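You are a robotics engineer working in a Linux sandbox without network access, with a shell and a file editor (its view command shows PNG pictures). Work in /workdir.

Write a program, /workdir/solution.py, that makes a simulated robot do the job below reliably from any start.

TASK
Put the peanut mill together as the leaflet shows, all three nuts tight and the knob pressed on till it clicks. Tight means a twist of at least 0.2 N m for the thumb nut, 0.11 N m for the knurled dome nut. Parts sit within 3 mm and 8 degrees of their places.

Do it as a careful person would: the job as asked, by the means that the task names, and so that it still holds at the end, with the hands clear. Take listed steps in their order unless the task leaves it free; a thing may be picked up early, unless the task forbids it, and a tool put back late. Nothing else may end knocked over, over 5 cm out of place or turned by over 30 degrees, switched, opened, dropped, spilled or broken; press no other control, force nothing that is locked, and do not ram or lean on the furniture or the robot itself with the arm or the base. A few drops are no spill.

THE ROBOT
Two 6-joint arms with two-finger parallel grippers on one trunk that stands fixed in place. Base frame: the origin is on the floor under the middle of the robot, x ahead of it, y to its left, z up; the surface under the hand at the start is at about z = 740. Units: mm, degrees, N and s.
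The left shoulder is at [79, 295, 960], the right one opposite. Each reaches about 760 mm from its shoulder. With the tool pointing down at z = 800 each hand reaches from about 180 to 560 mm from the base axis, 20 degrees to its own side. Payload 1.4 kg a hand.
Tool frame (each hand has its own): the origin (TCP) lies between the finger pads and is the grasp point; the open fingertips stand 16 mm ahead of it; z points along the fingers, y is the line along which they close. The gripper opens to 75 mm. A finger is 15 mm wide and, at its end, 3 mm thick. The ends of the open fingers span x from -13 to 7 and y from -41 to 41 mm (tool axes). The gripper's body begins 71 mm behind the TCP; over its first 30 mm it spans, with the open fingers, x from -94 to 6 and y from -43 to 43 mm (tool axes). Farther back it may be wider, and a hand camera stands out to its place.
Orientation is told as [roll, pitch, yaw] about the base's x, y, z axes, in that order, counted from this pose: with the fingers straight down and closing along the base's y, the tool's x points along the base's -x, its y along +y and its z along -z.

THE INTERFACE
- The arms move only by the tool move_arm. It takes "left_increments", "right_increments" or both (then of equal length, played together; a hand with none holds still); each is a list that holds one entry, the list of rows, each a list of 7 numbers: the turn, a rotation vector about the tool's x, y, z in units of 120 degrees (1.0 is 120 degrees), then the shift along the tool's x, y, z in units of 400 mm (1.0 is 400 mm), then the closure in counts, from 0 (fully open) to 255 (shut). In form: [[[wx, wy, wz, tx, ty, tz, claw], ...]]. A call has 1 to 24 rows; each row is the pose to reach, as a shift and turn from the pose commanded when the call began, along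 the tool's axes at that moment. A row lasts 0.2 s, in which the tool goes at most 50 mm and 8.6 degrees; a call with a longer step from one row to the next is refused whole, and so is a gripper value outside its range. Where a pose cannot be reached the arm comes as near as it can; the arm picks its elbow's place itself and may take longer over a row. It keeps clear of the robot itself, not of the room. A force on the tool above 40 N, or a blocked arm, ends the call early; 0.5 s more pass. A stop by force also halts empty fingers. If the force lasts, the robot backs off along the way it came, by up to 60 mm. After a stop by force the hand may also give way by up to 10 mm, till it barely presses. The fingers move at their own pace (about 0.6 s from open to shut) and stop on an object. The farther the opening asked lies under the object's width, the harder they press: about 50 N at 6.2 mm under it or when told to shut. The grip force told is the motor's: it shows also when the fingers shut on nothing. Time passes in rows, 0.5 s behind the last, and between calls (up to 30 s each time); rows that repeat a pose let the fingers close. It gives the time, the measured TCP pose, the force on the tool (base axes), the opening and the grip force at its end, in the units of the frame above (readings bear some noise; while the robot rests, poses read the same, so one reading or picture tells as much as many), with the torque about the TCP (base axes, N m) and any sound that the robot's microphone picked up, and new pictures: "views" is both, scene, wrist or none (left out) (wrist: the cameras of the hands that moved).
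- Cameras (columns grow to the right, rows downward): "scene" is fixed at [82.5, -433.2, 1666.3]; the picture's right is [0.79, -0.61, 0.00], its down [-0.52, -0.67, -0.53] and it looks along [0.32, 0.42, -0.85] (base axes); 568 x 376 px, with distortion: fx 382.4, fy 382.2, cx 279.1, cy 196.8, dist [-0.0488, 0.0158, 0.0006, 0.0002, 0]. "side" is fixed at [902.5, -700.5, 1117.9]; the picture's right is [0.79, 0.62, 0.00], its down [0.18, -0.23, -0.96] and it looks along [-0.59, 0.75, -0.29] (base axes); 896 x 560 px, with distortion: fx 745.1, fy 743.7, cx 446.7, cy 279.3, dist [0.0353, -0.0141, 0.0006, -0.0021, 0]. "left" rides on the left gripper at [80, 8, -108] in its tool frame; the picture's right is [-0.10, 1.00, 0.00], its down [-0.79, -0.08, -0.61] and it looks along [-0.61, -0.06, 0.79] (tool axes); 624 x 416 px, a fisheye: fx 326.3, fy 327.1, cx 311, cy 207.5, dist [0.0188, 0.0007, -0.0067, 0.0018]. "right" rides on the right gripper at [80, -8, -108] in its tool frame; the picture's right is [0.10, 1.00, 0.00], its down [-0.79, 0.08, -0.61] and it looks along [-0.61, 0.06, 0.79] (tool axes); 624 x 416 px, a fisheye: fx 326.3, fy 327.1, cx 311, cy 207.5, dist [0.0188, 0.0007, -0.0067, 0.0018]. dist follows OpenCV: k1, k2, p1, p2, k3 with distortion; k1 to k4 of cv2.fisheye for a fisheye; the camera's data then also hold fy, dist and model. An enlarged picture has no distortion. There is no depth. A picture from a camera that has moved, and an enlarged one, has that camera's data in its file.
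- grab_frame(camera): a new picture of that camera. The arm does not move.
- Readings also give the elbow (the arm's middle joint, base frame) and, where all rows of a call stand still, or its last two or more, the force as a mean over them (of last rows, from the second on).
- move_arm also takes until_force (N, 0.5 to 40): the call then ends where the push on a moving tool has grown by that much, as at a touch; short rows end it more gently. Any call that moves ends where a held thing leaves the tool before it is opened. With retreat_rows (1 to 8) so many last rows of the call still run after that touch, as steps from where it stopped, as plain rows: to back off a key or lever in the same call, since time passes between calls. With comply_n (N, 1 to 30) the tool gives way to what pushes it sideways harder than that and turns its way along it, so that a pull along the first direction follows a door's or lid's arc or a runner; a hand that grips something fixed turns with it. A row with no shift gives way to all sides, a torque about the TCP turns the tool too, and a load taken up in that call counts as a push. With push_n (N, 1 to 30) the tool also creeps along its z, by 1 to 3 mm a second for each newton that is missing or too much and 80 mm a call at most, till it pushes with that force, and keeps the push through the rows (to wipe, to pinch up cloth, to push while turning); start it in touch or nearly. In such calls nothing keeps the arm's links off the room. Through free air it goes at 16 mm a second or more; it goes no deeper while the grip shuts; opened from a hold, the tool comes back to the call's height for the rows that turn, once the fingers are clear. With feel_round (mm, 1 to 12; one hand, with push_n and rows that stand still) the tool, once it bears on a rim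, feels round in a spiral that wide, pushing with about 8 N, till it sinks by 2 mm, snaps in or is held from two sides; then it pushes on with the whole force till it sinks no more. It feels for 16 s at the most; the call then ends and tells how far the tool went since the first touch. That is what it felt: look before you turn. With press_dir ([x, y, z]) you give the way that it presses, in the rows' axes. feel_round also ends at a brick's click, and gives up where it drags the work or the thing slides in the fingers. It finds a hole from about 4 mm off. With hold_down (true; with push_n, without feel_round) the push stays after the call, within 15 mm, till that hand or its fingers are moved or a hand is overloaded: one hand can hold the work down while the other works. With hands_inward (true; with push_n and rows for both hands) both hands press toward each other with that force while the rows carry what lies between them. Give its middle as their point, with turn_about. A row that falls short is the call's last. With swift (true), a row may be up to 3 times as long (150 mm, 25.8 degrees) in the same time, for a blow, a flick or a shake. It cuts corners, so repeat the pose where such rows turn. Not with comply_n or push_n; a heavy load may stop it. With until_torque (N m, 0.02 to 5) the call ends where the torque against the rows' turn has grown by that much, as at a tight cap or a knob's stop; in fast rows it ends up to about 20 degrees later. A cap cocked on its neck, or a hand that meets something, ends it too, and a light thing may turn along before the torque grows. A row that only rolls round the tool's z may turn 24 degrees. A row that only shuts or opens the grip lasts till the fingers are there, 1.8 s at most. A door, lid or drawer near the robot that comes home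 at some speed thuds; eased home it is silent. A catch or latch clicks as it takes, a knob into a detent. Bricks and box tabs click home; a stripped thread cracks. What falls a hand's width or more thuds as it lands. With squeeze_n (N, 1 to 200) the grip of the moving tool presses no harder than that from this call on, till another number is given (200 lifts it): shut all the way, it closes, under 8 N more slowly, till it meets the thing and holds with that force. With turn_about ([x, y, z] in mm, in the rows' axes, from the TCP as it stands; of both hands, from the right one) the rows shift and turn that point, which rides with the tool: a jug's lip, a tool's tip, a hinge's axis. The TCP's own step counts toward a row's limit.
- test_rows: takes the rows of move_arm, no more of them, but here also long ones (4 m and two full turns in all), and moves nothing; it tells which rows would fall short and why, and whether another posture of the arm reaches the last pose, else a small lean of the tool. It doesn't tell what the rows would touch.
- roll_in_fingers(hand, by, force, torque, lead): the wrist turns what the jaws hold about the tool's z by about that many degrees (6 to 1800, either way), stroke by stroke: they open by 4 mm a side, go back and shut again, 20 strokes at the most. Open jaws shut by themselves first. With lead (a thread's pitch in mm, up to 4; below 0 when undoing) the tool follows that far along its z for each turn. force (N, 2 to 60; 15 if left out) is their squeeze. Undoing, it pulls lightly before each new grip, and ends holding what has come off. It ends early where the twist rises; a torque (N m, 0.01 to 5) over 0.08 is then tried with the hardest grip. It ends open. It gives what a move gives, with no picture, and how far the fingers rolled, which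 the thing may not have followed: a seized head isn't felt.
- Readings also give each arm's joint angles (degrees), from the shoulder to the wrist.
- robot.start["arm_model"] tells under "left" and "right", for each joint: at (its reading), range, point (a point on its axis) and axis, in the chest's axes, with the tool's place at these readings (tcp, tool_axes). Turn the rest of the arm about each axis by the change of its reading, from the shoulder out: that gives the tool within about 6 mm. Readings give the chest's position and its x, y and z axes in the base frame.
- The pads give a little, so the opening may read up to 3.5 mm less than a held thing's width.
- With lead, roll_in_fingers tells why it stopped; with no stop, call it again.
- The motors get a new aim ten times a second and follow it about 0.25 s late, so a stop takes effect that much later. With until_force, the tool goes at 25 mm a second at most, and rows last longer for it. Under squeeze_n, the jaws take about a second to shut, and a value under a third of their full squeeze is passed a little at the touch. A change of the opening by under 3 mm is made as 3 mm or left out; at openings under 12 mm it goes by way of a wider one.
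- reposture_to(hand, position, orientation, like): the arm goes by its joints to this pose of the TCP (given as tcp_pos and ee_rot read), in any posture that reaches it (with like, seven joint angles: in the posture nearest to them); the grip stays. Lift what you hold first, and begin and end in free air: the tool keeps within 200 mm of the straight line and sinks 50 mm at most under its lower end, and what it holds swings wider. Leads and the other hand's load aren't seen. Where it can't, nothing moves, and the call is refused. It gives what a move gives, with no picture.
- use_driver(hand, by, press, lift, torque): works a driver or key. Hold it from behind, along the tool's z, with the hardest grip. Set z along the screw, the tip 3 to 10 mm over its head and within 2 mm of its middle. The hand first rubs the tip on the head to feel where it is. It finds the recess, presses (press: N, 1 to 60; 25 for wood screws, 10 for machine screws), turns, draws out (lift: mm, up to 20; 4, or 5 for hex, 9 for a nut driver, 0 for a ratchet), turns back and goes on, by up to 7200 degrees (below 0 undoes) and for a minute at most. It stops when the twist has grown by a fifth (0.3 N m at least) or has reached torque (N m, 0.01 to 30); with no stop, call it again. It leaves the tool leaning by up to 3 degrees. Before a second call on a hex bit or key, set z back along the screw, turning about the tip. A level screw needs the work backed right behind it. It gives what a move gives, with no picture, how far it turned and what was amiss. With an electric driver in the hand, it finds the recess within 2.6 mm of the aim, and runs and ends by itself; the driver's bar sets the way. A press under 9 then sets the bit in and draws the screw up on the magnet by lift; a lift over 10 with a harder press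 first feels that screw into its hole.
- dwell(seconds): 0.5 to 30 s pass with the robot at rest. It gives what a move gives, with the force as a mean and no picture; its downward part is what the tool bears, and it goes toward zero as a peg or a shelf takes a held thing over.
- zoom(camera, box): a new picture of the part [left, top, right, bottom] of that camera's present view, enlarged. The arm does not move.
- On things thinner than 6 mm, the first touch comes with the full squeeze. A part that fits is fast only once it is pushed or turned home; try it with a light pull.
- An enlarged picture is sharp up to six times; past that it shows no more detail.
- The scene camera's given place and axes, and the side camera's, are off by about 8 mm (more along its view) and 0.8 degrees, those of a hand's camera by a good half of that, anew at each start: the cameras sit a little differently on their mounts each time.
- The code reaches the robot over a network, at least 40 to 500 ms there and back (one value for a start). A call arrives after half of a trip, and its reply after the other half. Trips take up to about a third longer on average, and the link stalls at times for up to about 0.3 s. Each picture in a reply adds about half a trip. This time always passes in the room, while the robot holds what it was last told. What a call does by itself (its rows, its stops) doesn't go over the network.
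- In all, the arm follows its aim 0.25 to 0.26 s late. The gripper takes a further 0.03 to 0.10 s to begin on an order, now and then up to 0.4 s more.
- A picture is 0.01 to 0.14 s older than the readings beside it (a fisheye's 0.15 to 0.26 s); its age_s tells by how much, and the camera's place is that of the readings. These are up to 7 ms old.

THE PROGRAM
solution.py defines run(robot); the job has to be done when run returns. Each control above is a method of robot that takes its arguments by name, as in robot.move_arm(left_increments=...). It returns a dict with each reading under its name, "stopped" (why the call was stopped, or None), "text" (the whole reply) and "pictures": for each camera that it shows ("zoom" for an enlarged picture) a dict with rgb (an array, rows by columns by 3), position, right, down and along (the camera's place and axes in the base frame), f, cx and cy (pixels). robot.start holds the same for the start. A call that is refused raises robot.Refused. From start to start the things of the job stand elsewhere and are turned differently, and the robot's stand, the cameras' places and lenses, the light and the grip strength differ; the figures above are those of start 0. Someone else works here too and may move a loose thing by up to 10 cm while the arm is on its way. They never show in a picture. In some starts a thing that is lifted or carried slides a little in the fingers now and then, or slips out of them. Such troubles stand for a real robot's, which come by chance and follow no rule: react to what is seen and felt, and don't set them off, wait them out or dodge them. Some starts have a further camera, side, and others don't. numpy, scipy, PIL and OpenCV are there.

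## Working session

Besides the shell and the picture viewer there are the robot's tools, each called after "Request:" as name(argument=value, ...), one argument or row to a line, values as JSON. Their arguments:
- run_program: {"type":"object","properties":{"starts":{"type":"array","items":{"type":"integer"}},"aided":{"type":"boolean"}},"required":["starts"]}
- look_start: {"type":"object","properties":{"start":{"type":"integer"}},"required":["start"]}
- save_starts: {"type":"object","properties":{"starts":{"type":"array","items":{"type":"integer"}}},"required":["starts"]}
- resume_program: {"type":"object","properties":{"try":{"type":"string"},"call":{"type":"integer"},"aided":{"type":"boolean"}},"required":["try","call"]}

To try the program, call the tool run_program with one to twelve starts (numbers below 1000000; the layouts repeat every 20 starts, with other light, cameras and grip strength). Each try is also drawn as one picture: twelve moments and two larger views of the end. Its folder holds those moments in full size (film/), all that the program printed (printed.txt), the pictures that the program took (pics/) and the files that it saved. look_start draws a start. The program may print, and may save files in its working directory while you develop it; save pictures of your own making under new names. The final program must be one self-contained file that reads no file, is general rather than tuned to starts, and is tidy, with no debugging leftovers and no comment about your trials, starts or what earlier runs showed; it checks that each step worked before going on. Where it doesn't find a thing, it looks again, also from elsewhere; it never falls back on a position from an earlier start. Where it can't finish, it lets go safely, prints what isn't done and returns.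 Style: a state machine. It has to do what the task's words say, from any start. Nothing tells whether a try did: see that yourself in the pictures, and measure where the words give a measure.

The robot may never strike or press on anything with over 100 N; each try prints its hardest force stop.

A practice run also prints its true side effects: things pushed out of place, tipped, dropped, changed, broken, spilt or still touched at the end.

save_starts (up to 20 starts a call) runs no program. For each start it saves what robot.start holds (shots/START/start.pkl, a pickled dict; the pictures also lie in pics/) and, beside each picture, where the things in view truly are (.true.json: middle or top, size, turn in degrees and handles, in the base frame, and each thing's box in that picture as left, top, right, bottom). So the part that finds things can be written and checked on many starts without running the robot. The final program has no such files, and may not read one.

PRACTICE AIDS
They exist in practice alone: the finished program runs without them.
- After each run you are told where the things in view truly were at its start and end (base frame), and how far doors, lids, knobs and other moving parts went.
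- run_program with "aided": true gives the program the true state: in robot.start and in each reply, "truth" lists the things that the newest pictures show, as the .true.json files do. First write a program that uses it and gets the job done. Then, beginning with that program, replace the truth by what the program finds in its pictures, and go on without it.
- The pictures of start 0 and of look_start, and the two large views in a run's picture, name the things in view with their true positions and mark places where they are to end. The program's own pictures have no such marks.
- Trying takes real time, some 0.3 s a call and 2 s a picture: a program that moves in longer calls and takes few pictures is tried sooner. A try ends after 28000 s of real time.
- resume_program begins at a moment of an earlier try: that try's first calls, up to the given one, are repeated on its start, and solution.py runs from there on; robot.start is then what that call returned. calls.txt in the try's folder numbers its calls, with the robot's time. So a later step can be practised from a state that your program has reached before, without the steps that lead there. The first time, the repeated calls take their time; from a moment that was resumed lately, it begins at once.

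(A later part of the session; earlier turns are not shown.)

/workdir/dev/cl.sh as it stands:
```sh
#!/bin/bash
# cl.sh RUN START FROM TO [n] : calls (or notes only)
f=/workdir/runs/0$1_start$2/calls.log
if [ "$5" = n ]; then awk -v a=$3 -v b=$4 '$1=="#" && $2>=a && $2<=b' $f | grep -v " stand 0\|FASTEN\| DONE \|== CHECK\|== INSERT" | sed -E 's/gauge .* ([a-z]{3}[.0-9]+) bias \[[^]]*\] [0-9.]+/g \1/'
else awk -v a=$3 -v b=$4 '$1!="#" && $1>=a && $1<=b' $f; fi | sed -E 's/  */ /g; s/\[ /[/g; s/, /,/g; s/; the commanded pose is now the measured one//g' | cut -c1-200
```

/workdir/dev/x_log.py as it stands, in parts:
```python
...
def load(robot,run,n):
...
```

```bash
cd /workdir/dev; ./cl.sh 24 87 504 541 n | cut -c1-110; ./cl.sh 24 87 520 538 | cut -c1-150 | tail -12; for s in 80 82 83 85 90 93; do echo == $s; grep -E "TROUBLE|seated seal|SET_DOWN seal|PICK seal|PICK hopper" ../runs/024_start$s/notes.log | cut -c1-150 | head -12; done
```

```text
# 514 g aug.80 rel [-4.47 -1.8 115.51] lean [0.95 0.38] yaw 46.0 [403,-17,948] yaw -138 tilt 1 z [945,950]
# 519 g sea.95 rel [-2.26 -1.59 116.23] lean [0.75 0.79] yaw 46.8 [406,-18,948] yaw -138 tilt 0 z [946,950]
# 523 g sea.96 rel [-0.96 -1.26 20.81] lean [-0.71 -0.45] yaw 41.9 [408,-17,853] yaw -138 tilt 1 z [850,855]
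# 524 step aim 16.0 at [-1.4 0.1 17.1] trim [6.5 -0.7 -0.4] [-0.6 -1.6 0.3]
# 525 step aim 13.0 at [-0.8 -0.5 15. ] trim [6.8 -0.1 -0.4] [-0.6 -1.6 0.5]
# 526 step aim 11.5 at [-0.8 -0.7 13.8] trim [6.8 0.7 -0.4] [-0.6 -1.6 0.7]
# 528 g sea.97 rel [-2.42 -2.22 14.02] lean [-0.14 0.25] yaw 46.5 [406,-18,846] yaw -138 tilt 0 z [844,848]
# 529 step aim 10.0 at [-0.9 0.9 10.7] trim [7.7 0.7 -0.4] [-0.3 -1.6 0.7]
# 530 step aim 10.0 at [-0.4 1.1 9.4] trim [8.4 0.2 -0.4] [-0.3 -1.8 0.6]
# 531 step aim 10.0 at [-0. 0.9 9.6] trim [8.8 -0.3 -0.4] [-0.3 -1.8 0.5]
# 532 step aim 10.0 at [-0.1 -0.3 9.8] trim [8.8 -0.1 -0.4] [-0.3 -1.8 0.5]
# 533 step aim 7.5 at [2. -1. 9.9] trim [8.8 -0.1 -0.4] [-0.3 -1.8 0.5]
# 534 feel aim 4.9 at [-0.6 1. 5.7] trim [8.8 -0.1 -0.4] [-0.3 -1.8 0.5]
# 534 feel True 5.7
# 535 step aim 2.4 at [0.7 -0.3 3.6] trim [8.8 -0.1 -0.4] [-0.3 -1.8 0.5]
# 540 g aug.92
# 540 seated seal True 0.99 [0.27 -0.3 -0.01] [0.03 0.32] [409,-16,832] yaw -138 tilt 0 z [830,834]
# 540 == PICK hopper t 997 cpu 175
# 540 plan hopper right score 10.6 open 75.0 tilt 35 q [-16. 59. 64. 41. -27. -47.] rest 0.0 
525 975.8 l approach>step>line 2 [403.3,-14.2,858.7] [-3.5,-40.5,-47.3] F [-0.7,0.0,0.6] M [0.06,0.01,0.06] 52.7 56.3 
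526 977.0 l approach>step>line 2 [403.3,-14.4,857.5] [-3.5,-40.5,-47.3] F [-1.1,-0.6,1.2] M [0.02,0.02,0.0] 52.7 56.1 
529 979.5 l approach>step>line 2 [404.9,-11.7,854.3] [-3.9,-40.2,-46.6] F [-0.8,-0.2,1.1] M [0.04,0.01,0.0] 52.7 55.8 
530 980.6 l approach>step>line 2 [405.4,-11.6,853.0] [-3.8,-40.0,-46.6] F [-0.5,1.2,0.2] M [0.0,-0.01,0.01] 52.7 56.1 
531 981.8 l approach>step>line 2 [405.7,-11.8,853.2] [-3.6,-40.1,-46.7] F [-1.2,0.7,-0.2] M [0.0,-0.01,-0.02] 52.7 55.7 
532 982.9 l approach>step>line 2 [405.6,-13.0,853.4] [-3.5,-40.2,-46.8] F [-1.6,1.7,0.2] M [-0.04,0.0,-0.03] 52.7 56.2 
533 984.1 l lower>step>line 2 [407.6,-13.6,853.5] [-3.5,-40.8,-47.1] F [0.4,-1.7,1.2] M [0.06,0.02,0.03] 52.7 56.2 
534 989.7 l insert>run>feel 24 [405.1,-11.7,849.3] [-3.7,-39.9,-46.9] F [0.5,-0.2,0.2] M [-0.01,0.02,-0.03] 52.7 56.0 
535 991.5 l lower>step>line 5 [406.4,-13.0,847.2] [-3.7,-40.1,-47.0] F [-1.2,0.4,0.9] M [-0.02,0.01,-0.01] 52.7 56.5 
536 993.3 l insert>release>relax 5 [404.9,-11.5,847.8] [-3.6,-39.7,-47.4] F [1.2,-0.8,-0.5] M [-0.04,-0.07,0.02] 52.7 56.0 
537 994.6 l insert>release>jaws 2 squeeze_n=200 [403.2,-10.6,846.8] [-3.3,-39.3,-47.9] F [1.2,-0.4,-1.1] M [-0.05,-0.07,0.01] 66.7 0.1 
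538 997.0 l insert>release>line 8 [378.6,17.0,884.6] [-3.0,-37.9,-48.4] F [-0.3,-0.9,-0.3] M [0.02,0.02,0.03] 66.7 0.1 
== 80
# 455 == PICK seal t 745 cpu 146
# 572 TROUBLE the seal does not go onto its seat
# 662 TROUBLE the seal does not go onto its seat
# 755 seated seal True 0.98 [ 1.03 -0.44 -0.09] [-0.    0.14] [426, -11, 832] yaw -125 tilt 0 z [830, 834]
# 755 == PICK hopper t 1391 cpu 173
# 1545 TROUBLE the knob has not gone all the way down
# 1562 TROUBLE the fingers did not close on the knob
# 1620 TROUBLE the fingers did not close on the crank's handle
# 1638 TROUBLE the fingers did not close on the crank's handle
== 82
# 208 TROUBLE not found: hopper
# 494 == PICK seal t 875 cpu 172
# 616 TROUBLE the seal does not go onto its seat
# 708 TROUBLE the seal does not go onto its seat
# 798 seated seal True 0.99 [ 0.79  0.45 -0.01] [-0.07 -0.11] [510, -7, 832] yaw -126 tilt 0 z [830, 834]
# 798 == PICK hopper t 1608 cpu 200
# 1006 TROUBLE the fingers did not close on the right nut
# 1354 TROUBLE the fingers did not close on the dome
# 1477 TROUBLE the dome is not where it was
# 1514 TROUBLE the dome is not where it was
# 1783 TROUBLE the dome has not gone all the way down
== 83
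# 467 == PICK seal t 813 cpu 194
# 566 TROUBLE the seal does not go onto its seat
# 613 seated seal True 0.99 [-0.17  0.29 -0.02] [ 0.09 -0.1 ] [413, -92, 832] yaw -137 tilt 0 z [830, 834]
# 613 == PICK hopper t 1106 cpu 212
== 85
# 15 TROUBLE what looked like the stand is not it
# 488 == PICK seal t 800 cpu 132
# 587 TROUBLE the seal does not go onto its seat
# 619 seated seal True 0.99 [ 0.35 -0.01 -0.01] [0.06 0.14] [450, -27, 832] yaw -125 tilt 0 z [830, 834]
# 619 == PICK hopper t 1084 cpu 149
# 1448 TROUBLE the left arm stopped: out of reach
# 1475 TROUBLE the left arm stopped: out of reach
# 1505 TROUBLE the left arm stopped: out of reach
== 90
# 484 == PICK seal t 802 cpu 129
# 583 TROUBLE the seal does not go onto its seat
# 694 seated seal True 0.99 [-0.04 -0.39 -0.04] [ 0.04 -0.11] [452, -27, 832] yaw -138 tilt 0 z [830, 834]
# 694 == PICK hopper t 1281 cpu 152
# 1172 TROUBLE the lid does not go onto its seat
# 1249 TROUBLE the lid does not go onto its seat
# 1325 TROUBLE the lid does not go onto its seat
# 1508 TROUBLE the lid does not go onto its seat
== 93
# 15 TROUBLE what looked like the stand is not it
# 449 == PICK seal t 729 cpu 125
# 458 TROUBLE the left arm stopped: stopped in row 7 (left hand): the held thing left the tool; the commanded pose is now the measured one
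# 522 seated seal True 0.99 [ 0.88 -0.09 -0.03] [ 0.16 -0.06] [427, 0, 832] yaw -125 tilt 0 z [830, 834]
# 522 == PICK hopper t 884 cpu 135
# 1211 TROUBLE the left arm stopped: out of reach
# 1213 TROUBLE the left arm stopped: stopped in row 1 (left hand): the force on the tool passed its limit at 40 N (the readings are from after the sto
# 1337 TROUBLE the dome has not gone all the way down
# 1381 TROUBLE the dome does not sit in its place
```

```bash
cd /workdir/runs; for d in 024_*; do echo $d $(stat -c %y $d/state_0.pkl | cut -c12-19) $(stat -c %y $d/calls.log | cut -c12-19) $(tail -1 $d/printed.txt) $(grep -v '^#' $d/calls.log | tail -1 | cut -d' ' -f1-3) pics $(ls $d/pics | grep -c png); done; ls 024_start83 | grep -v "jpg\|pkl"; df -h /workdir | tail -1
```

```text
024_start80 10:00:51 12:08:38 calls 1638 cpu 270 MB 263 1638 3083.6 l pics 327
024_start81 10:00:49 10:59:24 calls 749 cpu 152 MB 259 749 1695.3 l pics 182
024_start82 10:00:50 12:23:58 calls 1783 cpu 326 MB 266 1779 3696.2 r pics 370
024_start83 10:00:50 11:50:23 calls 1398 cpu 281 MB 266 1398 2665.8 r pics 287
024_start84 10:01:32 10:51:55 calls 750 cpu 193 MB 269 750 1536.8 l pics 195
024_start85 10:01:30 12:02:44 calls 1522 cpu 237 MB 258 1522 2922.8 r pics 299
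024_start87 10:01:37 11:55:19 calls 1439 cpu 260 MB 268 1439 2874.4 l pics 286
024_start90 10:02:24 12:19:09 calls 1508 cpu 224 MB 266 1508 3073.5 r pics 296
024_start92 10:01:24 10:17:37 calls 282 cpu 108 MB 263 281 488.8 r pics 85
024_start93 10:02:14 11:50:57 calls 1381 cpu 230 MB 259 1377 2649.2 r pics 278
024_start95 10:02:22 10:56:22 calls 740 cpu 150 MB 266 740 1540.0 l pics 181
024_start98 10:02:09 10:53:06 calls 705 cpu 150 MB 268 705 1370.2 l pics 178
calls.log
calls.txt
film
film.png
notes.log
pics
printed.txt
solution.py
/dev/vda        252G  8.2G   73G  11% /
```

```bash
cd /workdir/dev; for a in "80 745 755" "82 786 798" "83 600 613" "85 606 619" "90 682 694" "93 508 522"; do echo "== $a"; ./cl.sh 24 $a n | grep -v "plan\|PICK\|aug" | cut -c1-70|tail -7; done; python3 - <<'E'
import json,glob
f=sorted(glob.glob('/workdir/shots/1/pics/*true.json'))[0]
d=json.load(open(f)); 
for t in (d if isinstance(d,list) else d.get('things',d)):
    if any(k in t['name'] for k in('seal','ring','gasket')): print(t)
E
```

```text
== 80 745 755
# 745 step aim -2.2 at [0.5 -2. 5.6] trim [-2.3 0.9 1.9] [0.1 0.6 0.1]
# 750 feel aim -0.2 at [-0.1 0.4 4.5] trim [-2.8 1.5 1.9] [0.1 0.7 0.1
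# 750 feel False 4.5
# 755 seated seal True 0.98 [1.03 -0.44 -0.09] [-0. 0.14] [426,-11,832
== 82 786 798
# 787 feel aim -4.7 at [-0.2 -0.1 5.5] trim [-4. -0.7 2.3] [-0.1 1.5 -
# 787 feel True 5.5
# 788 step aim -7.2 at [1. -0.9 5.6] trim [-4. -0.7 2.3] [-0.1 1.5 -0.
# 793 feel aim -5.6 at [-0.3 0.1 4.7] trim [-4.8 -0.4 2.3] [-0.1 1.8 0
# 793 feel False 4.7
# 798 seated seal True 0.99 [0.79 0.45 -0.01] [-0.07 -0.11] [510,-7,83
== 83 600 613
# 600 g sea.98 rel [0.58 0.23 9.5 ] lean [-0.24 0.39] yaw 57.7 [414,-9
# 601 step aim 1.8 at [0. 0.3 8.1] trim [0. -1.2 3.7] [-0. 0.1 0. ]
# 602 step aim -0.7 at [-0. -0.3 6.4] trim [0. -1.2 3.7] [-0. 0.1 0. ]
# 603 step aim -3.2 at [0.5 -0.8 6.2] trim [0. -1.2 3.7] [-0. 0.1 0. ]
# 608 feel aim -1.1 at [-0. 0.6 4.7] trim [-1.5 -1.7 3.7] [-0. 0.3 -0.
# 608 feel False 4.7
# 613 seated seal True 0.99 [-0.17 0.29 -0.02] [0.09 -0.1 ] [413,-92,8
== 85 606 619
# 608 feel aim -1.9 at [-0.2 0. 5.7] trim [-0.8 -0.1 3.3] [0.1 0.5 -0.
# 608 feel True 5.7
# 609 step aim -4.4 at [0.9 -1.3 5.9] trim [-0.8 -0.1 3.3] [0.1 0.5 -0
# 614 feel aim -2.7 at [-0.8 1. 4.8] trim [-1.7 0.1 3.3] [0.1 1.1 -0.1
# 614 feel False 4.8
# 619 seated seal True 0.99 [0.35 -0.01 -0.01] [0.06 0.14] [450,-27,83
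== 90 682 694
# 683 feel aim -1.0 at [-1. 1.4 5.5] trim [-2.2 -1.6 3.2] [0. 0.5 -0. 
# 683 feel True 5.5
# 684 step aim -3.5 at [-0.3 -0.7 5.5] trim [-2.2 -1.6 3.2] [0. 0.5 -0
# 689 feel aim -2.0 at [-0.5 0.7 4.9] trim [-2.7 -1.8 3.2] [0. 0.9 -0.
# 689 feel False 4.9
# 694 seated seal True 0.99 [-0.04 -0.39 -0.04] [0.04 -0.11] [452,-27,
== 93 508 522
# 510 feel aim 2.4 at [-1.6 1.5 6.3] trim [-1. 1.3 3.6] [0. 0.4 0.1]
# 510 feel True 6.3
# 511 step aim -0.1 at [0.3 0.8 5.9] trim [-1. 1.3 3.6] [0. 0.4 0.1]
# 516 feel aim -0.4 at [-1.1 0.5 4.4] trim [0.8 0.7 3.6] [0.2 -0.1 0.4
# 516 feel True 4.4
# 517 step aim -2.9 at [0.8 -1.2 4.3] trim [0.8 0.7 3.6] [0.2 -0.1 0.4
# 522 seated seal True 0.99 [0.88 -0.09 -0.03] [0.16 -0.06] [427,0,832
{'name': 'burr ring', 'centre': [478.0, 342.0, 759.0], 'size': [40.0, 40.0, 20.0], 'yaw': -108.0, 'tilt': 0, 'foot_top_z': [749.0, 769.0], 'box': [415, 160, 449, 195]}
{'name': 'seal ring', 'centre': [425.0, 437.0, 760.0], 'size': [54.0, 54.0, 4.0], 'yaw': -90.0, 'tilt': 0, 'foot_top_z': [758.0, 762.0], 'box': [480, 112, 522, 156]}
```

```bash
cd /workdir/runs; for s in 80 87 83 85; do echo == $s; grep -E "seated (knob|dome|crank)" 024_start$s/notes.log | cut -c1-150 | head -12; done;  for s in 82 93; do echo == $s; grep -E "seated (dome|crank)" 024_start$s/notes.log | cut -c1-150 | head -12; done; cat ../dev/x_common.py | sed -n 1,200p | grep -n "seated" -A6 | head -30
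```

```text
== 80
# 1262 seated crank True 0.9 [ 0.15 -0.02  0.43] [-0.51  0.34] [429, 24, 919] yaw 84 tilt 1 z [907, 932]
# 1298 seated dome True 0.98 [-0.17  0.11  6.54] [ 0.13 -0.04] [424, -10, 936] yaw 83 tilt 0 z [927, 945]
# 1463 seated dome True 0.99 [-0.8  -0.54  0.68] [0.27 0.05] [425, -11, 930] yaw -88 tilt 0 z [921, 939]
# 1510 seated knob True 0.92 [-2.48 -0.17  0.83] [0.86 3.84] [442, 56, 929] yaw 8 tilt 3 z [910, 949]
# 1539 seated knob False 0.66 [-0.34 -7.97  3.89] [-16.82  13.3 ] [432, 58, 928] yaw 10 tilt 4 z [909, 948]
# 1545 seated knob False 0.68 [ -1.05   0.23 -13.04] [-14.41   1.45] [432, 58, 928] yaw 10 tilt 4 z [909, 948]
# 1576 seated knob False 0.8 [-5.55  0.35 -4.27] [ 7.98 -0.8 ] [432, 58, 928] yaw 10 tilt 4 z [909, 948]
# 1610 seated knob True 0.91 [-1.33 -0.91 -0.46] [0.17 3.51] [436, 57, 928] yaw 7 tilt 3 z [909, 948]
== 87
# 1032 seated crank True 0.84 [-0.01  0.43 -0.14] [-0.33 -3.85] [393, -46, 918] yaw -117 tilt 4 z [904, 932]
# 1070 seated dome True 1.0 [-0.06  0.03  6.99] [-0.53 -0.21] [407, -17, 936] yaw 157 tilt 1 z [927, 946]
# 1302 seated dome True 0.99 [-0.64  0.39  0.91] [ 0.4 -0. ] [410, -15, 930] yaw 1 tilt 0 z [921, 939]
# 1344 seated knob True 0.9 [-2.24 -0.77  1.02] [0.16 3.35] [411, 53, 929] yaw -60 tilt 3 z [910, 949]
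# 1373 seated knob False 0.95 [ 0.28 -0.19 -2.86] [0.29 3.92] [405, 53, 928] yaw -60 tilt 4 z [908, 948]
# 1379 seated knob False 0.93 [ 0.74 -0.39 -3.1 ] [-0.04  3.7 ] [405, 53, 928] yaw -60 tilt 4 z [908, 948]
# 1411 seated knob True 0.91 [-1.3  -0.85 -0.44] [-0.41  2.74] [406, 51, 929] yaw -61 tilt 3 z [909, 948]
== 83
# 1105 seated crank True 0.86 [-0.25 -0.73  0.6 ] [2.01 4.16] [415, -56, 918] yaw 86 tilt 5 z [902, 933]
# 1141 seated dome True 1.0 [-0.12  0.43  6.75] [-0.11  0.29] [412, -91, 936] yaw -50 tilt 1 z [927, 945]
# 1302 seated dome True 0.99 [0.69 1.74 0.85] [0.33 0.55] [413, -91, 930] yaw -52 tilt 1 z [921, 940]
# 1346 seated knob True 0.91 [-1.72 -2.14  0.36] [0.5 3.6] [414, -23, 930] yaw -78 tilt 3 z [910, 949]
# 1374 seated knob True 0.92 [-1.97 -1.51 -0.13] [0.26 4.54] [416, -21, 927] yaw -77 tilt 5 z [907, 947]
== 85
# 1118 seated crank True 0.84 [-0.12 -0.5   0.47] [1.07 3.55] [450, 8, 918] yaw 89 tilt 4 z [903, 932]
# 1157 seated dome True 0.99 [ 0.08 -0.07  6.91] [ 0.45 -0.3 ] [449, -27, 936] yaw -141 tilt 0 z [927, 945]
# 1351 seated dome True 0.99 [0.46 1.67 0.31] [0.08 0.62] [449, -27, 930] yaw 89 tilt 0 z [921, 939]
# 1395 seated knob True 0.93 [-2.79 -0.15  1.05] [1.31 3.02] [457, 41, 929] yaw 66 tilt 3 z [910, 949]
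# 1423 seated knob False 0.95 [-2.58 -0.95 -0.27] [0.41 3.81] [453, 42, 928] yaw 67 tilt 4 z [908, 947]
# 1429 seated knob True 0.93 [-0.43 -1.15 -0.97] [0.35 3.24] [453, 42, 928] yaw 67 tilt 4 z [908, 947]
== 82
# 1344 seated crank True 0.9 [0.02 0.4  0.25] [ 0.16 -4.44] [478, -23, 918] yaw -151 tilt 3 z [905, 932]
# 1589 seated dome True 0.98 [-0.1  -0.69  6.73] [-0.37 -0.03] [507, -7, 936] yaw -3 tilt 1 z [927, 945]
# 1777 seated dome False 0.99 [-2.64  1.07  0.88] [-0.37  0.53] [507, -6, 930] yaw 55 tilt 1 z [921, 940]
# 1783 seated dome False 1.0 [-1.9   0.87  0.78] [-0.53  1.01] [507, -6, 930] yaw 55 tilt 1 z [921, 940]
== 93
# 991 seated crank True 0.89 [-0.15 -0.63  0.62] [0.68 4.17] [421, 36, 918] yaw 98 tilt 4 z [903, 933]
# 1057 seated dome True 0.97 [-0.2   0.27  6.73] [-0.51  0.33] [424, 2, 936] yaw 168 tilt 1 z [927, 946]
# 1331 seated dome False 0.99 [2.19 2.96 0.87] [-0.41  0.32] [425, 1, 930] yaw 163 tilt 1 z [921, 940]
# 1337 seated dome False 0.99 [3.19 2.8  0.81] [-0.3   0.37] [425, 1, 930] yaw 163 tilt 1 z [921, 940]
# 1374 seated dome False 1.0 [ 0.57 -0.04  0.4 ] [0.43 0.28] [425, 0, 930] yaw 163 tilt 0 z [921, 939]
# 1381 seated dome False 0.99 [ 2.03 -0.74  0.63] [0.17 0.05] [425, 0, 930] yaw 163 tilt 0 z [921, 939]
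78:@after(globals(),'seated')
79:def _(r,sc,a,t,*x): overlay(f'{TAP.n:04d}_seated_{t.kind}',TAP.matches); note('seated',t.name,r,round(agreement(TAP.matches),2),(t.T-seat_pose(sc,t))[:3,3],t.T[:2,2]/DEG,brief(TAP.truth.get(t.name)))
80-def add_boards(sc,truth):
81-    for n,p,o in(('left board','seal',[-62,-85,0]),('right board','spacer',[-20,-105,0])):
82-        if n not in sc.things: t=truth[p]; R=rz(t['yaw']*DEG); sc.things[n]=Thing(n,n); sc.things[n].T=pose(R,np.r_[t['centre'][:2],740]-R@o)
83-if MOCK:
84-    def adjust(*a): pass
85-    def agreement(m,f=None): return 0.9
```

```bash
cd /workdir/runs/024_start93; ls | grep -E "^13(2|3)" | head; cd ../../dev; ./cl.sh 24 93 1195 1337 n | cut -c1-150 | head -40; ./cl.sh 24 93 1203 1216 | cut -c1-220
```

```text
1329_look.jpg
1331_look.jpg
1331_seated_dome.jpg
1335_look.jpg
1337_look.jpg
1337_seated_dome.jpg
# 1211 TEXT None ['left hand out of reach,approached as far as the arm can: row 15 (row 15: the arm would meet the other arm; short by 3.0 mm and 1.0 
# 1211 TROUBLE the left arm stopped: out of reach
# 1211 == RECOVER dome t 2358 cpu 203
# 1213 TEXT stopped in row 1 (left hand): the force on the tool passed its limit at 40 N (the readings are from after the stop) ['stops so far: 1,the 
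# 1213 TROUBLE the left arm stopped: stopped in row 1 (left hand): the force on the tool passed its limit at 40 N (the readings are from after the sto
# 1213 == RECOVER dome t 2360 cpu 203
# 1214 TEXT None ['stops so far: 1,the hardest at 40 N']
# 1215 TEXT None ['stops so far: 1,the hardest at 40 N']
# 1216 TEXT None ['stops so far: 1,the hardest at 40 N']
# 1217 TEXT None ['stops so far: 1,the hardest at 40 N']
# 1218 TEXT None ['stops so far: 1,the hardest at 40 N']
# 1219 TEXT None ['stops so far: 1,the hardest at 40 N']
# 1220 TEXT None ['stops so far: 1,the hardest at 40 N']
# 1221 TEXT None ['stops so far: 1,the hardest at 40 N']
# 1222 TEXT None ['stops so far: 1,the hardest at 40 N']
# 1223 TEXT None ['stops so far: 1,the hardest at 40 N']
# 1224 TEXT None ['stops so far: 1,the hardest at 40 N']
# 1226 TEXT None ['stops so far: 1,the hardest at 40 N']
# 1227 TEXT None ['stops so far: 1,the hardest at 40 N']
# 1228 TEXT None ['stops so far: 1,the hardest at 40 N']
# 1230 g dom.94
# 1231 TEXT None ['stops so far: 1,the hardest at 40 N']
# 1232 TEXT None ['stops so far: 1,the hardest at 40 N']
# 1233 TEXT None ['stops so far: 1,the hardest at 40 N']
# 1234 TEXT None ['stops so far: 1,the hardest at 40 N']
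# 1235 g dom.97
# 1236 TEXT None ['stops so far: 1,the hardest at 40 N']
# 1237 TEXT None ['stops so far: 1,the hardest at 40 N']
# 1238 TEXT None ['stops so far: 1,the hardest at 40 N']
# 1238 grip crank's handle 6.5
# 1239 TEXT None ['stops so far: 1,the hardest at 40 N']
# 1240 TEXT None ['stops so far: 1,the hardest at 40 N']
# 1241 TEXT None ['stops so far: 1,the hardest at 40 N']
# 1242 TEXT None ['stops so far: 1,the hardest at 40 N']
# 1243 TEXT None ['stops so far: 1,the hardest at 40 N']
# 1244 TEXT None ['stops so far: 1,the hardest at 40 N']
# 1245 TEXT None ['stops so far: 1,the hardest at 40 N']
# 1246 TEXT None ['stops so far: 1,the hardest at 40 N']
# 1247 TEXT None ['stops so far: 1,the hardest at 40 N']
# 1249 g dom.94
1203 2338.7 l spin>regrip>jaws 2 squeeze_n=200 [428.2,-6.7,947.1] [4.9,-33.1,-94.5] F [-0.6,0.0,-0.6] M [0.04,-0.03,0.04] 38.9 0.0 
1204 2341.2 l spin>regrip>swing 9 swift=True [421.0,-11.5,950.6] [-2.0,-34.3,8.8] F [3.4,-5.7,1.7] M [0.07,-0.02,0.03] 38.9 0.1 
1205 2342.4 l regrip>settle>line 2 [420.0,-12.4,950.1] [-2.0,-34.3,8.6] F [-0.3,-0.3,1.5] M [0.02,0.03,0.01] 38.9 0.1 
1206 2344.4 l regrip>grip_on>jaws 2 squeeze_n=14 [419.4,-11.5,949.6] [-1.5,-34.2,8.5] F [-1.1,1.5,-1.1] M [-0.06,-0.03,0.0] 23.1 14.0 
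1207 2349.8 l run>spin>swing 16 until_torque=0.12 [428.2,-6.4,948.0] [5.1,-33.3,-94.6] F [1.2,-1.4,0.1] M [0.02,-0.01,0.08] 23.1 13.2 
1208 2351.0 l wrench>regrip>jaws 2 squeeze_n=200 [427.6,-6.0,947.8] [4.8,-33.1,-94.5] F [-2.2,-0.1,-0.5] M [0.03,-0.05,0.04] 38.1 0.1 
1209 2353.4 l wrench>regrip>swing 9 swift=True [419.9,-11.2,950.0] [-2.1,-34.2,9.0] F [-1.0,0.8,0.3] M [0.01,-0.05,-0.03] 38.1 0.1 
1210 2354.7 l regrip>grip_on>jaws 2 squeeze_n=200 [419.2,-11.5,950.3] [-2.0,-34.3,8.7] F [-0.7,1.6,-0.8] M [-0.06,-0.02,0.0] 22.8 58.8 
1211 2358.3 l run>tighten>wrench 17 [416.1,-12.1,945.6] [-1.5,-33.5,8.7] F [-0.9,2.3,14.5] M [-0.15,-0.01,-0.03] 22.8 58.4 left hand out of reach,approached as far as the arm can: row 15 (row 15: the 
1212 2359.3 l recover>release>relax 2 [416.1,-12.1,945.6] [-1.5,-33.5,8.7] F [-0.9,1.9,14.0] M [-0.13,0.0,0.0] 22.8 58.7 
1213 2360.2 l recover>release>jaws 2 squeeze_n=200 [418.0,-10.0,940.5] [-0.6,-33.2,8.7] F [-1.3,0.6,0.0] M [-0.05,-0.07,0.06] 38.8 0.1 stopped in row 1 (left hand): the force on the tool passed its li
1214 2361.2 l recover>release>relax 2 [415.4,-9.5,939.4] [-0.1,-32.7,8.3] F [0.7,-0.5,1.3] M [0.03,-0.12,0.05] 38.8 0.0 stops so far: 1,the hardest at 40 N
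1215 2362.6 l recover>release>jaws 2 squeeze_n=200 [415.1,-9.6,938.8] [-0.2,-32.6,8.2] F [1.9,-1.8,1.1] M [0.06,-0.01,0.03] 44.8 0.0 stops so far: 1,the hardest at 40 N
1216 2364.8 l recover>release>line 8 [385.4,-13.6,971.8] [1.0,-30.6,7.0] F [0.2,-0.6,-0.5] M [-0.04,0.01,-0.03] 44.8 0.0 stops so far: 1,the hardest at 40 N
```

```bash
cd /workdir/runs; grep -h "out of reach" 024_start*/calls.log | grep TEXT | cut -c1-520; cd ../dev; ./cl.sh 24 85 1440 1449 | cut -c1-140;  ./cl.sh 24 87 446 451 | cut -c1-140; grep -n "^ *1211\b" ../runs/024_start93/calls.txt | cut -c1-300
```

```text
# 1448 TEXT None ["left hand out of reach, approached as far as the arm can: row 1 (row 1: the arm can't take that pose from this posture; short by 0.0 mm and 6.0 degrees)"]
# 1475 TEXT None ["left hand out of reach, approached as far as the arm can: row 1 (row 1: the arm can't take that pose from this posture; short by 0.0 mm and 5.0 degrees)"]
# 1505 TEXT None ["left hand out of reach, approached as far as the arm can: row 1 (row 1: the arm can't take that pose from this posture; short by 0.0 mm and 4.0 degrees)"]
# 450 TEXT None ['left hand out of reach, approached as far as the arm can: row 20 (row 20: the arm would meet the other arm; short by 18.0 mm and 7.0 degrees)']
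# 1211 TEXT None ['left hand out of reach, approached as far as the arm can: row 15 (row 15: the arm would meet the other arm; short by 3.0 mm and 1.0 degrees)']
1440 2783.7 l take_pin>settle>line 5 [434.0,51.2,930.1] [4.0,-49.0,-83.4] F [-0.9,0.8,0.3] M [0.01,-0.01,0.0] 49.0 0.1 
1441 2784.7 l take_pin>settle>line 2 [434.3,50.1,930.8] [3.4,-48.8,-83.0] F [-1.3,0.3,0.5] M [0.0,-0.04,0.01] 49.0 0.1 
1442 2785.8 l take_pin>settle>line 2 [434.1,49.6,930.3] [2.9,-49.0,-82.9] F [-1.1,0.2,0.3] M [0.03,-0.02,0.01] 49.0 0.0 
1443 2787.5 l take_pin>grip_on>jaws 2 squeeze_n=200.0 [434.1,49.5,930.1] [2.8,-48.9,-82.9] F [-0.5,1.2,-0.4] M [0.0,-0.01,0.02] 23.5 51.9 
1444 2789.3 l align>turn_crank>follow 6 [418.6,46.0,930.8] [1.3,-49.8,-71.3] F [1.7,-0.9,1.1] M [-0.02,0.04,-0.01] 23.5 52.0 
1445 2790.4 l turn_crank>settle>line 2 [418.6,46.0,930.7] [1.3,-49.8,-71.3] F [1.4,-0.6,-0.2] M [-0.01,-0.03,-0.02] 23.5 51.8 
1446 2791.4 l turn_crank>settle>line 2 [418.3,45.8,930.9] [1.2,-49.6,-70.6] F [2.5,0.1,0.2] M [-0.07,0.02,-0.08] 23.5 52.0 
1447 2793.8 l turn_crank>release>relax 9 [413.6,48.4,924.6] [7.7,-54.8,-75.4] F [2.8,-2.5,3.6] M [-0.02,0.15,0.05] 23.5 51.2 
1448 2795.3 l turn_crank>release>jaws 2 squeeze_n=200 [413.9,47.1,926.1] [7.7,-55.3,-75.3] F [-0.1,0.0,0.9] M [-0.04,0.04,0.01] 45.2 0.1 lef
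1449 2796.3 l recover>release>relax 2 [413.8,47.1,926.0] [7.7,-55.3,-75.3] F [0.3,-0.1,0.1] M [-0.01,0.01,-0.03] 45.2 0.2 
446 841.7 l pick>pick>line 8 [606.2,201.4,784.5] [-2.2,-29.4,4.4] F [1.1,-0.7,-0.9] M [0.02,-0.05,0.04] 19.8 55.4 
447 844.3 r look_from>travel>sweep 9 [277.2,-169.9,961.7] [2.9,-27.6,43.4] F [-0.6,0.0,-1.3] M [0.02,-0.07,-0.06] 74.7 0.0 
448 845.5 r hover>locate_stand>glance seconds=0.5 [276.8,-169.4,961.5] [2.9,-27.6,43.6] F [0.7,0.2,-0.1] M [0.02,0.01,0.01] 74.7 0.1 
450 851.1 l hover>travel>sweep 24 [445.3,26.2,935.0] [28.5,42.1,-112.1] F [1.0,-1.6,-0.4] M [-0.1,0.04,0.06] 19.8 56.5 left hand out of reac
451 852.3 l _w>recover>line 2 [445.1,26.5,935.0] [28.3,42.2,-112.2] F [2.2,-2.1,-0.3] M [-0.09,0.03,0.05] 19.8 56.3 
1211:1211 2358.3 s move_arm
```

```bash
cd /workdir/dev; cat src/f_scene.py; cat src/c_hand.py | sed -n 4,46p
```

```text
# ----------------------------------------------------------------------------
# What is known of the room, and ways through it.
# ----------------------------------------------------------------------------

TABLE = 740.0
WORKPLACE = np.array([520.0, -25.0, TABLE])
CHEST = Shape([Slab(-100, 125, 720, 1, 700, 905)] + [Slab(0, 115, 110, 1, 900, 1010, y) for y in (-300, 300)], pitch=30)
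# Spaces that the arms keep out of: high by the wall, behind the boards, and low over the table till it is charted.
OVERHEAD = Shape([Slab(-800, 800, 400, 1, 1170, 1500, 835)], pitch=60)
BEHIND = Shape([Slab(235, 600, 1600, 1, TABLE, TABLE + 300)], pitch=60)
UNCHARTED = Shape([Slab(200, 900, 1400, 1, TABLE, TABLE + 125)], pitch=60)


class Thing:
    """`T` is None while it is held or missing. `lift` is how far a fitted part is over its seat."""

    def __init__(self, name):
        self.name, self.kind = name, name if name in SHAPES else name.split()[-1]
        self.shape, self.T, self.lift = SHAPES[self.kind], None, 0.0
        self.brought = self.fitted = self.done = name == "stand"

    @property
    def middle(self):
        return apply(self.T, self.shape.middle)


def resting(shape, R, point, height=TABLE + 9):
    """The pose in which a shape rests at a height, with its middle over a point."""
    return pose(R, [*(point - R @ shape.middle)[:2], height - (shape.rim @ R[2]).min()])


def carried(T, balls):
    return np.c_[apply(T, balls[:, :3]), balls[:, 3]]


def arm_balls(arm, T):
    """Balls that cover the forearm and the wrist when the tool is at a pose."""
    elbow, wrist, _ = arm.links(arm.solve(T))
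    centres = np.vstack([np.linspace(elbow, wrist[:3, 3], 5), apply(wrist, [(0, 0, WRIST), (-60, 0, WRIST)])])
    return np.c_[centres, np.full(len(centres), 44.0)]


def room(balls, bodies, enough=40.0):
    """The smallest gap between balls and (shape, pose) pairs or the table, up to `enough`."""
    least = min(enough, (balls[:, 2] - balls[:, 3]).min() - TABLE)
    for shape, T in bodies:
        local = apply(inv(T), balls[:, :3])
        near = np.maximum(shape.low - local, local - shape.high).max(1) - balls[:, 3] < least + 4
        if near.any():
            least = min(least, (shape.distance(local[near]) - balls[near, 3]).min())
    return least


class Balls:
    """Balls as an obstacle."""

    def __init__(self, balls):
        self.balls = balls
        self.low, self.high = (balls[:, :3] - balls[:, 3:]).min(0), (balls[:, :3] + balls[:, 3:]).max(0)

    def distance(self, P):
        return (cdist(P, self.balls[:, :3]) - self.balls[:, 3]).min(1)


def arm_body(arm, T, opening=FULL_OPENING):
    """An arm as an obstacle for the other one."""
    hand = gripper_balls(round(opening))
    hand = np.vstack([hand[:-13:9], hand[-13:]]) + [0, 0, 0, 12]
    return Balls(np.vstack([carried(T, hand), arm_balls(arm, T) + [0, 0, 0, 12]])), np.eye(4)


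class Scene:
    def __init__(self, robot):
        self.robot = robot
        self.arms = [Arm(robot, "left"), Arm(robot, "right")]
        self.things = {name: Thing(name) for name in ("stand", "left board", "right board", *SEATS)}
        self.stand, *self.boards = list(self.things.values())[:3]
        self.furniture = [(CHEST, np.eye(4)), (OVERHEAD, pose(p=[500, -125, 0])), (UNCHARTED, np.eye(4))]

    def charted(self):
        self.furniture[1:] = [(shape, pose(p=self.between_boards * [1, 1, 0])) for shape in (OVERHEAD, BEHIND)]

    def other(self, arm):
        return self.arms[arm is self.arms[0]]

    @property
    def between_boards(self):
        return np.mean([board.T[:3, 3] for board in self.boards], axis=0)

    @property
    def clicked(self):
        return any(arm.clicked for arm in self.arms)

    @property
    def mill(self):
        return [thing for thing in self.things.values() if thing.fitted]

    def bodies(self, *left_out):
        return [(t.shape, t.T) for t in self.things.values() if t.T is not None and t not in left_out]

    def obstacles(self, arm, *left_out):
        other = self.other(arm)
        load = [(other.held.shape, other.T @ other.grip)] if other.held and other.held not in left_out else []
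        return self.bodies(*left_out) + self.furniture + [arm_body(other, other.T, other.opening)] + load

    def clearance(self, arm, T, obstacles, opening=None, loaded=True):
        """The gap round an arm, with what it holds, at a pose."""
        balls = [carried(T, gripper_balls(round(opening or arm.opening))), arm_balls(arm, T)]
        if arm.held and loaded:
            balls.append(carried(T @ arm.grip, arm.held.shape.balls))
        return room(np.vstack(balls), obstacles)

    def raised(self, arm, T, height):
        """A posture over a pose, drawn back as far as the arm's reach demands."""
        if height <= T[2, 3]:
            return arm.joints_for(T)
        T = shifted(T, UP * (height - T[2, 3]))
        back = -unit((T[:3, 3] - arm.shoulder) * [1, 1, 0])
        return next((arm.joints_for(shifted(T, back * d)) for d in (0, 15, -15, 30, -30, 60, -60, 100, 150)
                     if arm.slack(shifted(T, back * d)) > 0), None)

    def passable(self, arm, route, obstacles, ends, margin):
        """Whether a route keeps the margin, which may shrink toward the gaps that its two ends have."""
        for here, there in zip(route, route[1:]):
            distance, angle = gap(arm.pose_at(here), arm.pose_at(there))
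            count = int(max(distance / 16, angle / (6 * DEG))) + 1
            for k in sorted(range(1, count + 1), key=lambda k: k * 0.618 % 1):
                T = arm.pose_at(here + (there - here) * k / count)
                needed = min([margin] + [least - 1.5 + min(margin / 75, 0.12) * gap(T, end)[0] for end, least in ends])
                if self.clearance(arm, T, obstacles) < needed:
                    return False
        return True

    def route(self, arm, goal):
        obstacles = self.obstacles(arm)
        ends = [(T, self.clearance(arm, T, obstacles)) for T in (arm.T, goal)]
        lowest = min(arm.T[2, 3], goal[2, 3])
        detours = [[], [arm.joints_for(rest_pose(arm))]]
        for margin, detour, height in product((20, 9, 3), detours, [0, *np.arange(lowest + 40, 1090, 40)]):
            vias = [self.raised(arm, T, height) for T in (arm.T, goal)]
            if any(q is None for q in vias):
                continue
            route = [arm.q, vias[0], *detour, vias[1], arm.joints_for(goal)]
            route = [q for q, after in zip(route, route[1:]) if norm(q - after) > 0.01] + route[-1:]
            if self.passable(arm, route, obstacles, ends, margin):
                return route[1:] or route
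        return None

    def travel(self, arm, goal):
        arm.bias = np.eye(4)
        if not arm.held:
            arm.trim = np.zeros(6)
        if gap(arm.T, goal)[0] < 6 and gap(arm.T, goal)[1] < 2 * DEG:
            return
        route, other = self.route(arm, goal), self.other(arm)
        if not route and not other.hold and (aside := self.route(other, rest_pose(other))):
            other.sweep(aside, 42.0)
            route = self.route(arm, goal)
        if not route:
            raise Trouble(f"no free way for the {arm.name} arm")
        arm.sweep(route, 28.0 if arm.held else 42.0)

    def park(self):
        for arm in sorted(self.arms, key=lambda arm: -arm.T[2, 3]):
            self.travel(arm, rest_pose(arm))


def rest_pose(arm):
    return pose(tool_axes(0, 20 * DEG), [340, 370 * arm.side, 980])

# Sections through a finger: z, back edge x, and the inner and outer face's distance from the pad.
FINGER = [(16, -3.5, 0, 2.7), (2, -17, 0, 5.2), (-12, -31, 0.9, 7.6), (-32, -51, 2.2, 16), (-50, -98, 3, 25), (-66, -98, 3, 34)]
# Edges of a finger that its camera sees: two points (x, distance from the pad, z) and the number of samples.
FINGER_EDGES = [((6.6, 0.6, 15.7), (6.6, 1.9, 15.7), 10), ((6.87, 3.05, 14.12), (7.06, 7.59, -11.83), 20),
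                ((7.06, 7.59, -11.83), (7.12, 20.31, -42.29), 30), ((-5.66, 0.05, 13.69), (-16.35, 0.06, 1.99), 8),
                ((-16.35, 0.06, 1.99), (-41.89, 1.81, -25.95), 25)]


def finger_edges(opening):
    edges = []
    for side, (a, b, count) in product((-1, 1), FINGER_EDGES[:5 if opening > 40 else 3]):
        a, b = (np.array([x, side * (opening / 2 + w), z]) for x, w, z in (a, b))
        edges.append(line_edge(a, b, norm(b - a) / (count + 0.5)))
    return join_edges(edges)


@lru_cache(None)
def gripper_shape(opening):
    def section(side, z, back, inner, outer):
        return [(x, side * (opening / 2 + w), z) for x in (back, 7) for w in (inner, outer)]

    hulls = [Hull(section(side, *FINGER[a]) + section(side, *FINGER[b]))
             for side in (-1, 1) for a, b in ((0, 2), (2, 3), (3, 5))]
    hulls.append(Hull(list(product((-101, 8), (-50, 50), (-88, -60)))))
    hulls.append(Hull(list(product((-73, -15), (-29, 29), (-230, -88)))))
    return Shape(hulls)


@lru_cache(None)
def gripper_balls(opening):
    """Balls (x, y, z, radius) that cover the gripper and its camera."""
    sections = np.array(FINGER[::-1], float)
    balls = []
    for z, side in product([16, 13, 10, 6, 2, *range(-3, -66, -6)], (-1, 1)):
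        back, inner, outer = (np.interp(z, sections[:, 0], sections[:, k]) for k in (1, 2, 3))
        for x, w in product(np.linspace(back, 7, int((7 - back) / 5) + 2), np.linspace(inner, outer, int(outer / 7) + 2)):
            if x in (back, 7) or w in (inner, outer):
                balls.append((x, side * (opening / 2 + w), z, 0.03 * (16 - z)))
    balls += [(x, y, -78, 12) for x, y in product(np.linspace(-92, -1, 9), np.linspace(-42, 42, 9))]
    balls += [(-44, 0, z, 35) for z in (-105, -130, -155)]
    balls += [(x, 0, -119, 13) for x in range(0, 80, 10)] + [(87, y, -117, 21) for y in (-8, 8)]
    return np.array(balls, float)
```

```bash
cd /workdir/dev; ./cl.sh 24 85 1404 1440 | cut -c1-125; ./cl.sh 24 85 1429 1522 n | cut -c1-130 | grep -v TEXT
```

```text
1404 2715.5 l take_pin>grip_on>jaws 2 squeeze_n=200.0 [454.2,33.9,953.2] [-2.3,-29.0,-29.7] F [0.1,-0.5,0.3] M [-0.04,0.04,0.
1405 2718.3 l _w>fasten>press_knob 11 [452.6,34.7,949.0] [-2.5,-28.3,-29.4] F [-0.8,0.3,5.9] M [-0.12,0.05,-0.03] 25.5 51.9 
1406 2720.5 l _w>fasten>press_knob 8 [452.6,34.4,947.2] [-2.9,-28.2,-29.0] F [-1.1,1.8,8.3] M [-0.28,0.1,-0.04] 25.5 51.8 
1407 2722.8 l _w>fasten>press_knob 8 [453.1,34.4,945.7] [-3.3,-28.4,-28.9] F [0.3,2.2,12.2] M [-0.34,0.13,-0.02] 25.5 52.0 
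1408 2725.0 l _w>fasten>press_knob 8 [452.8,34.6,943.4] [-3.6,-28.2,-28.8] F [-0.3,1.7,16.2] M [-0.38,0.16,-0.02] 25.5 52.2 
1409 2727.3 l _w>fasten>press_knob 8 [451.9,35.1,941.2] [-3.6,-27.9,-28.5] F [-1.1,3.4,17.6] M [-0.42,0.16,-0.02] 25.5 51.9 
1410 2729.5 l _w>fasten>press_knob 8 push_n=21 press_dir=[0.8138705565313236,0.05631296476032188,0.5783109606528691] [448.3,3
1411 2731.7 l _w>fasten>press_knob 8 push_n=24 press_dir=[0.8182492954151903,0.05646493961824682,0.5720837361316965] [446.3,3
1412 2735.6 l fasten>press_knob>line 16 [447.4,38.4,945.1] [-3.3,-35.5,-28.7] F [-0.8,0.5,4.7] M [-0.04,0.05,0.04] 25.5 52.4 
1413 2737.2 l press_knob>release>relax 5 [443.1,40.1,945.6] [-4.4,-43.1,-27.4] F [-1.2,1.1,6.9] M [0.04,0.18,-0.07] 25.5 51.8
1414 2738.4 l press_knob>release>jaws 2 squeeze_n=200 [429.3,50.0,925.1] [-3.6,-38.5,-27.9] F [-1.4,0.7,1.2] M [-0.08,-0.06,0
1415 2740.7 l press_knob>release>line 8 [382.8,81.4,934.1] [-3.2,-39.0,-27.5] F [0.9,-1.1,0.6] M [0.02,-0.02,-0.04] 45.5 0.1 
1416 2742.3 l look_from>travel>sweep 5 [346.9,126.0,1019.2] [0.6,-41.3,-45.3] F [0.0,-0.7,-0.9] M [-0.02,-0.04,0.04] 45.5 0.2
1417 2743.6 l seen_seated>look_from>jaws 2 squeeze_n=200 [346.6,125.5,1019.7] [0.2,-41.4,-45.2] F [-0.6,-0.1,-1.2] M [-0.01,-
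1418 2746.6 r look_from>travel>sweep 12 [352.1,-52.1,1055.6] [2.7,-36.6,43.0] F [-0.3,-1.1,-0.5] M [0.0,0.03,0.0] 39.2 0.0 
1419 2747.9 r seen_seated>look_from>jaws 2 squeeze_n=200 [352.0,-51.1,1056.6] [2.7,-36.7,43.1] F [-0.4,-0.3,-0.6] M [-0.02,-0
1424 2756.0 l look_from>travel>sweep 22 [398.4,148.7,1028.8] [3.8,-33.6,-75.4] F [-1.1,0.6,-1.2] M [-0.01,-0.02,0.01] 75.0 0.
1425 2757.8 r look_from>travel>sweep 6 [385.4,-55.4,1067.0] [2.2,-30.4,57.1] F [-6.2,-3.0,-5.0] M [0.0,-0.08,-0.13] 75.0 0.0 
1430 2762.8 l look_from>travel>sweep 9 [336.1,98.9,983.1] [2.3,-54.5,-57.0] F [2.5,-0.1,1.5] M [0.01,0.05,-0.06] 75.0 0.1 
1431 2765.1 r look_from>travel>sweep 8 [345.6,-102.7,1024.0] [2.6,-39.6,38.4] F [1.5,1.4,1.2] M [-0.01,0.05,-0.02] 75.0 0.1 
1434 2769.9 r park>travel>sweep 10 [345.2,-369.8,982.1] [0.5,-20.1,-1.1] F [1.0,0.4,1.5] M [0.03,0.01,0.0] 75.0 0.1 
1435 2772.8 l park>travel>sweep 11 [323.8,385.4,950.2] [-0.8,-24.4,0.2] F [-3.6,-1.7,-2.7] M [-0.01,-0.07,0.01] 75.0 0.1 
1436 2776.1 l turn_crank>take_pin>jaws 2 squeeze_n=200 [323.0,386.5,950.3] [-0.8,-24.3,0.4] F [-0.1,-0.5,-1.1] M [0.01,-0.02,
1437 2779.4 l take_pin>travel>sweep 13 [423.2,90.6,953.8] [4.8,-48.1,-83.1] F [-1.3,0.5,0.0] M [0.01,0.02,0.0] 49.0 0.0 
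1439 2782.1 l take_pin>settle>line 8 [430.4,56.4,924.7] [4.7,-49.6,-83.4] F [0.7,0.9,1.3] M [0.0,-0.01,0.0] 49.0 0.0 
1440 2783.7 l take_pin>settle>line 5 [434.0,51.2,930.1] [4.0,-49.0,-83.4] F [-0.9,0.8,0.3] M [0.01,-0.01,0.0] 49.0 0.1 
# 1429 g dom.98
# 1429 seated knob True 0.93 [-0.43 -1.15 -0.97] [0.35 3.24] [453,42,928] yaw 67 tilt 4 z [908,947]
# 1429 == ALIGN None t 2758 cpu 219
# 1433 g kno.76
# 1438 g kno.81
# 1443 grip crank's handle 23.5
# 1448 TROUBLE the left arm stopped: out of reach
# 1448 == RECOVER None t 2795 cpu 223
# 1455 == ALIGN None t 2806 cpu 224
# 1460 g kno.53
# 1465 g kno.75
# 1470 grip crank's handle 25.2
# 1475 TROUBLE the left arm stopped: out of reach
# 1475 == RECOVER None t 2843 cpu 228
# 1486 == ALIGN None t 2859 cpu 230
# 1490 g kno.65
# 1495 g kno.74
# 1500 grip crank's handle 25.2
# 1505 TROUBLE the left arm stopped: out of reach
# 1505 == RECOVER None t 2893 cpu 234
# 1515 == ALIGN None t 2907 cpu 235
# 1520 g kno.72
# 1520 == FINISH None t 2915 cpu 237
```

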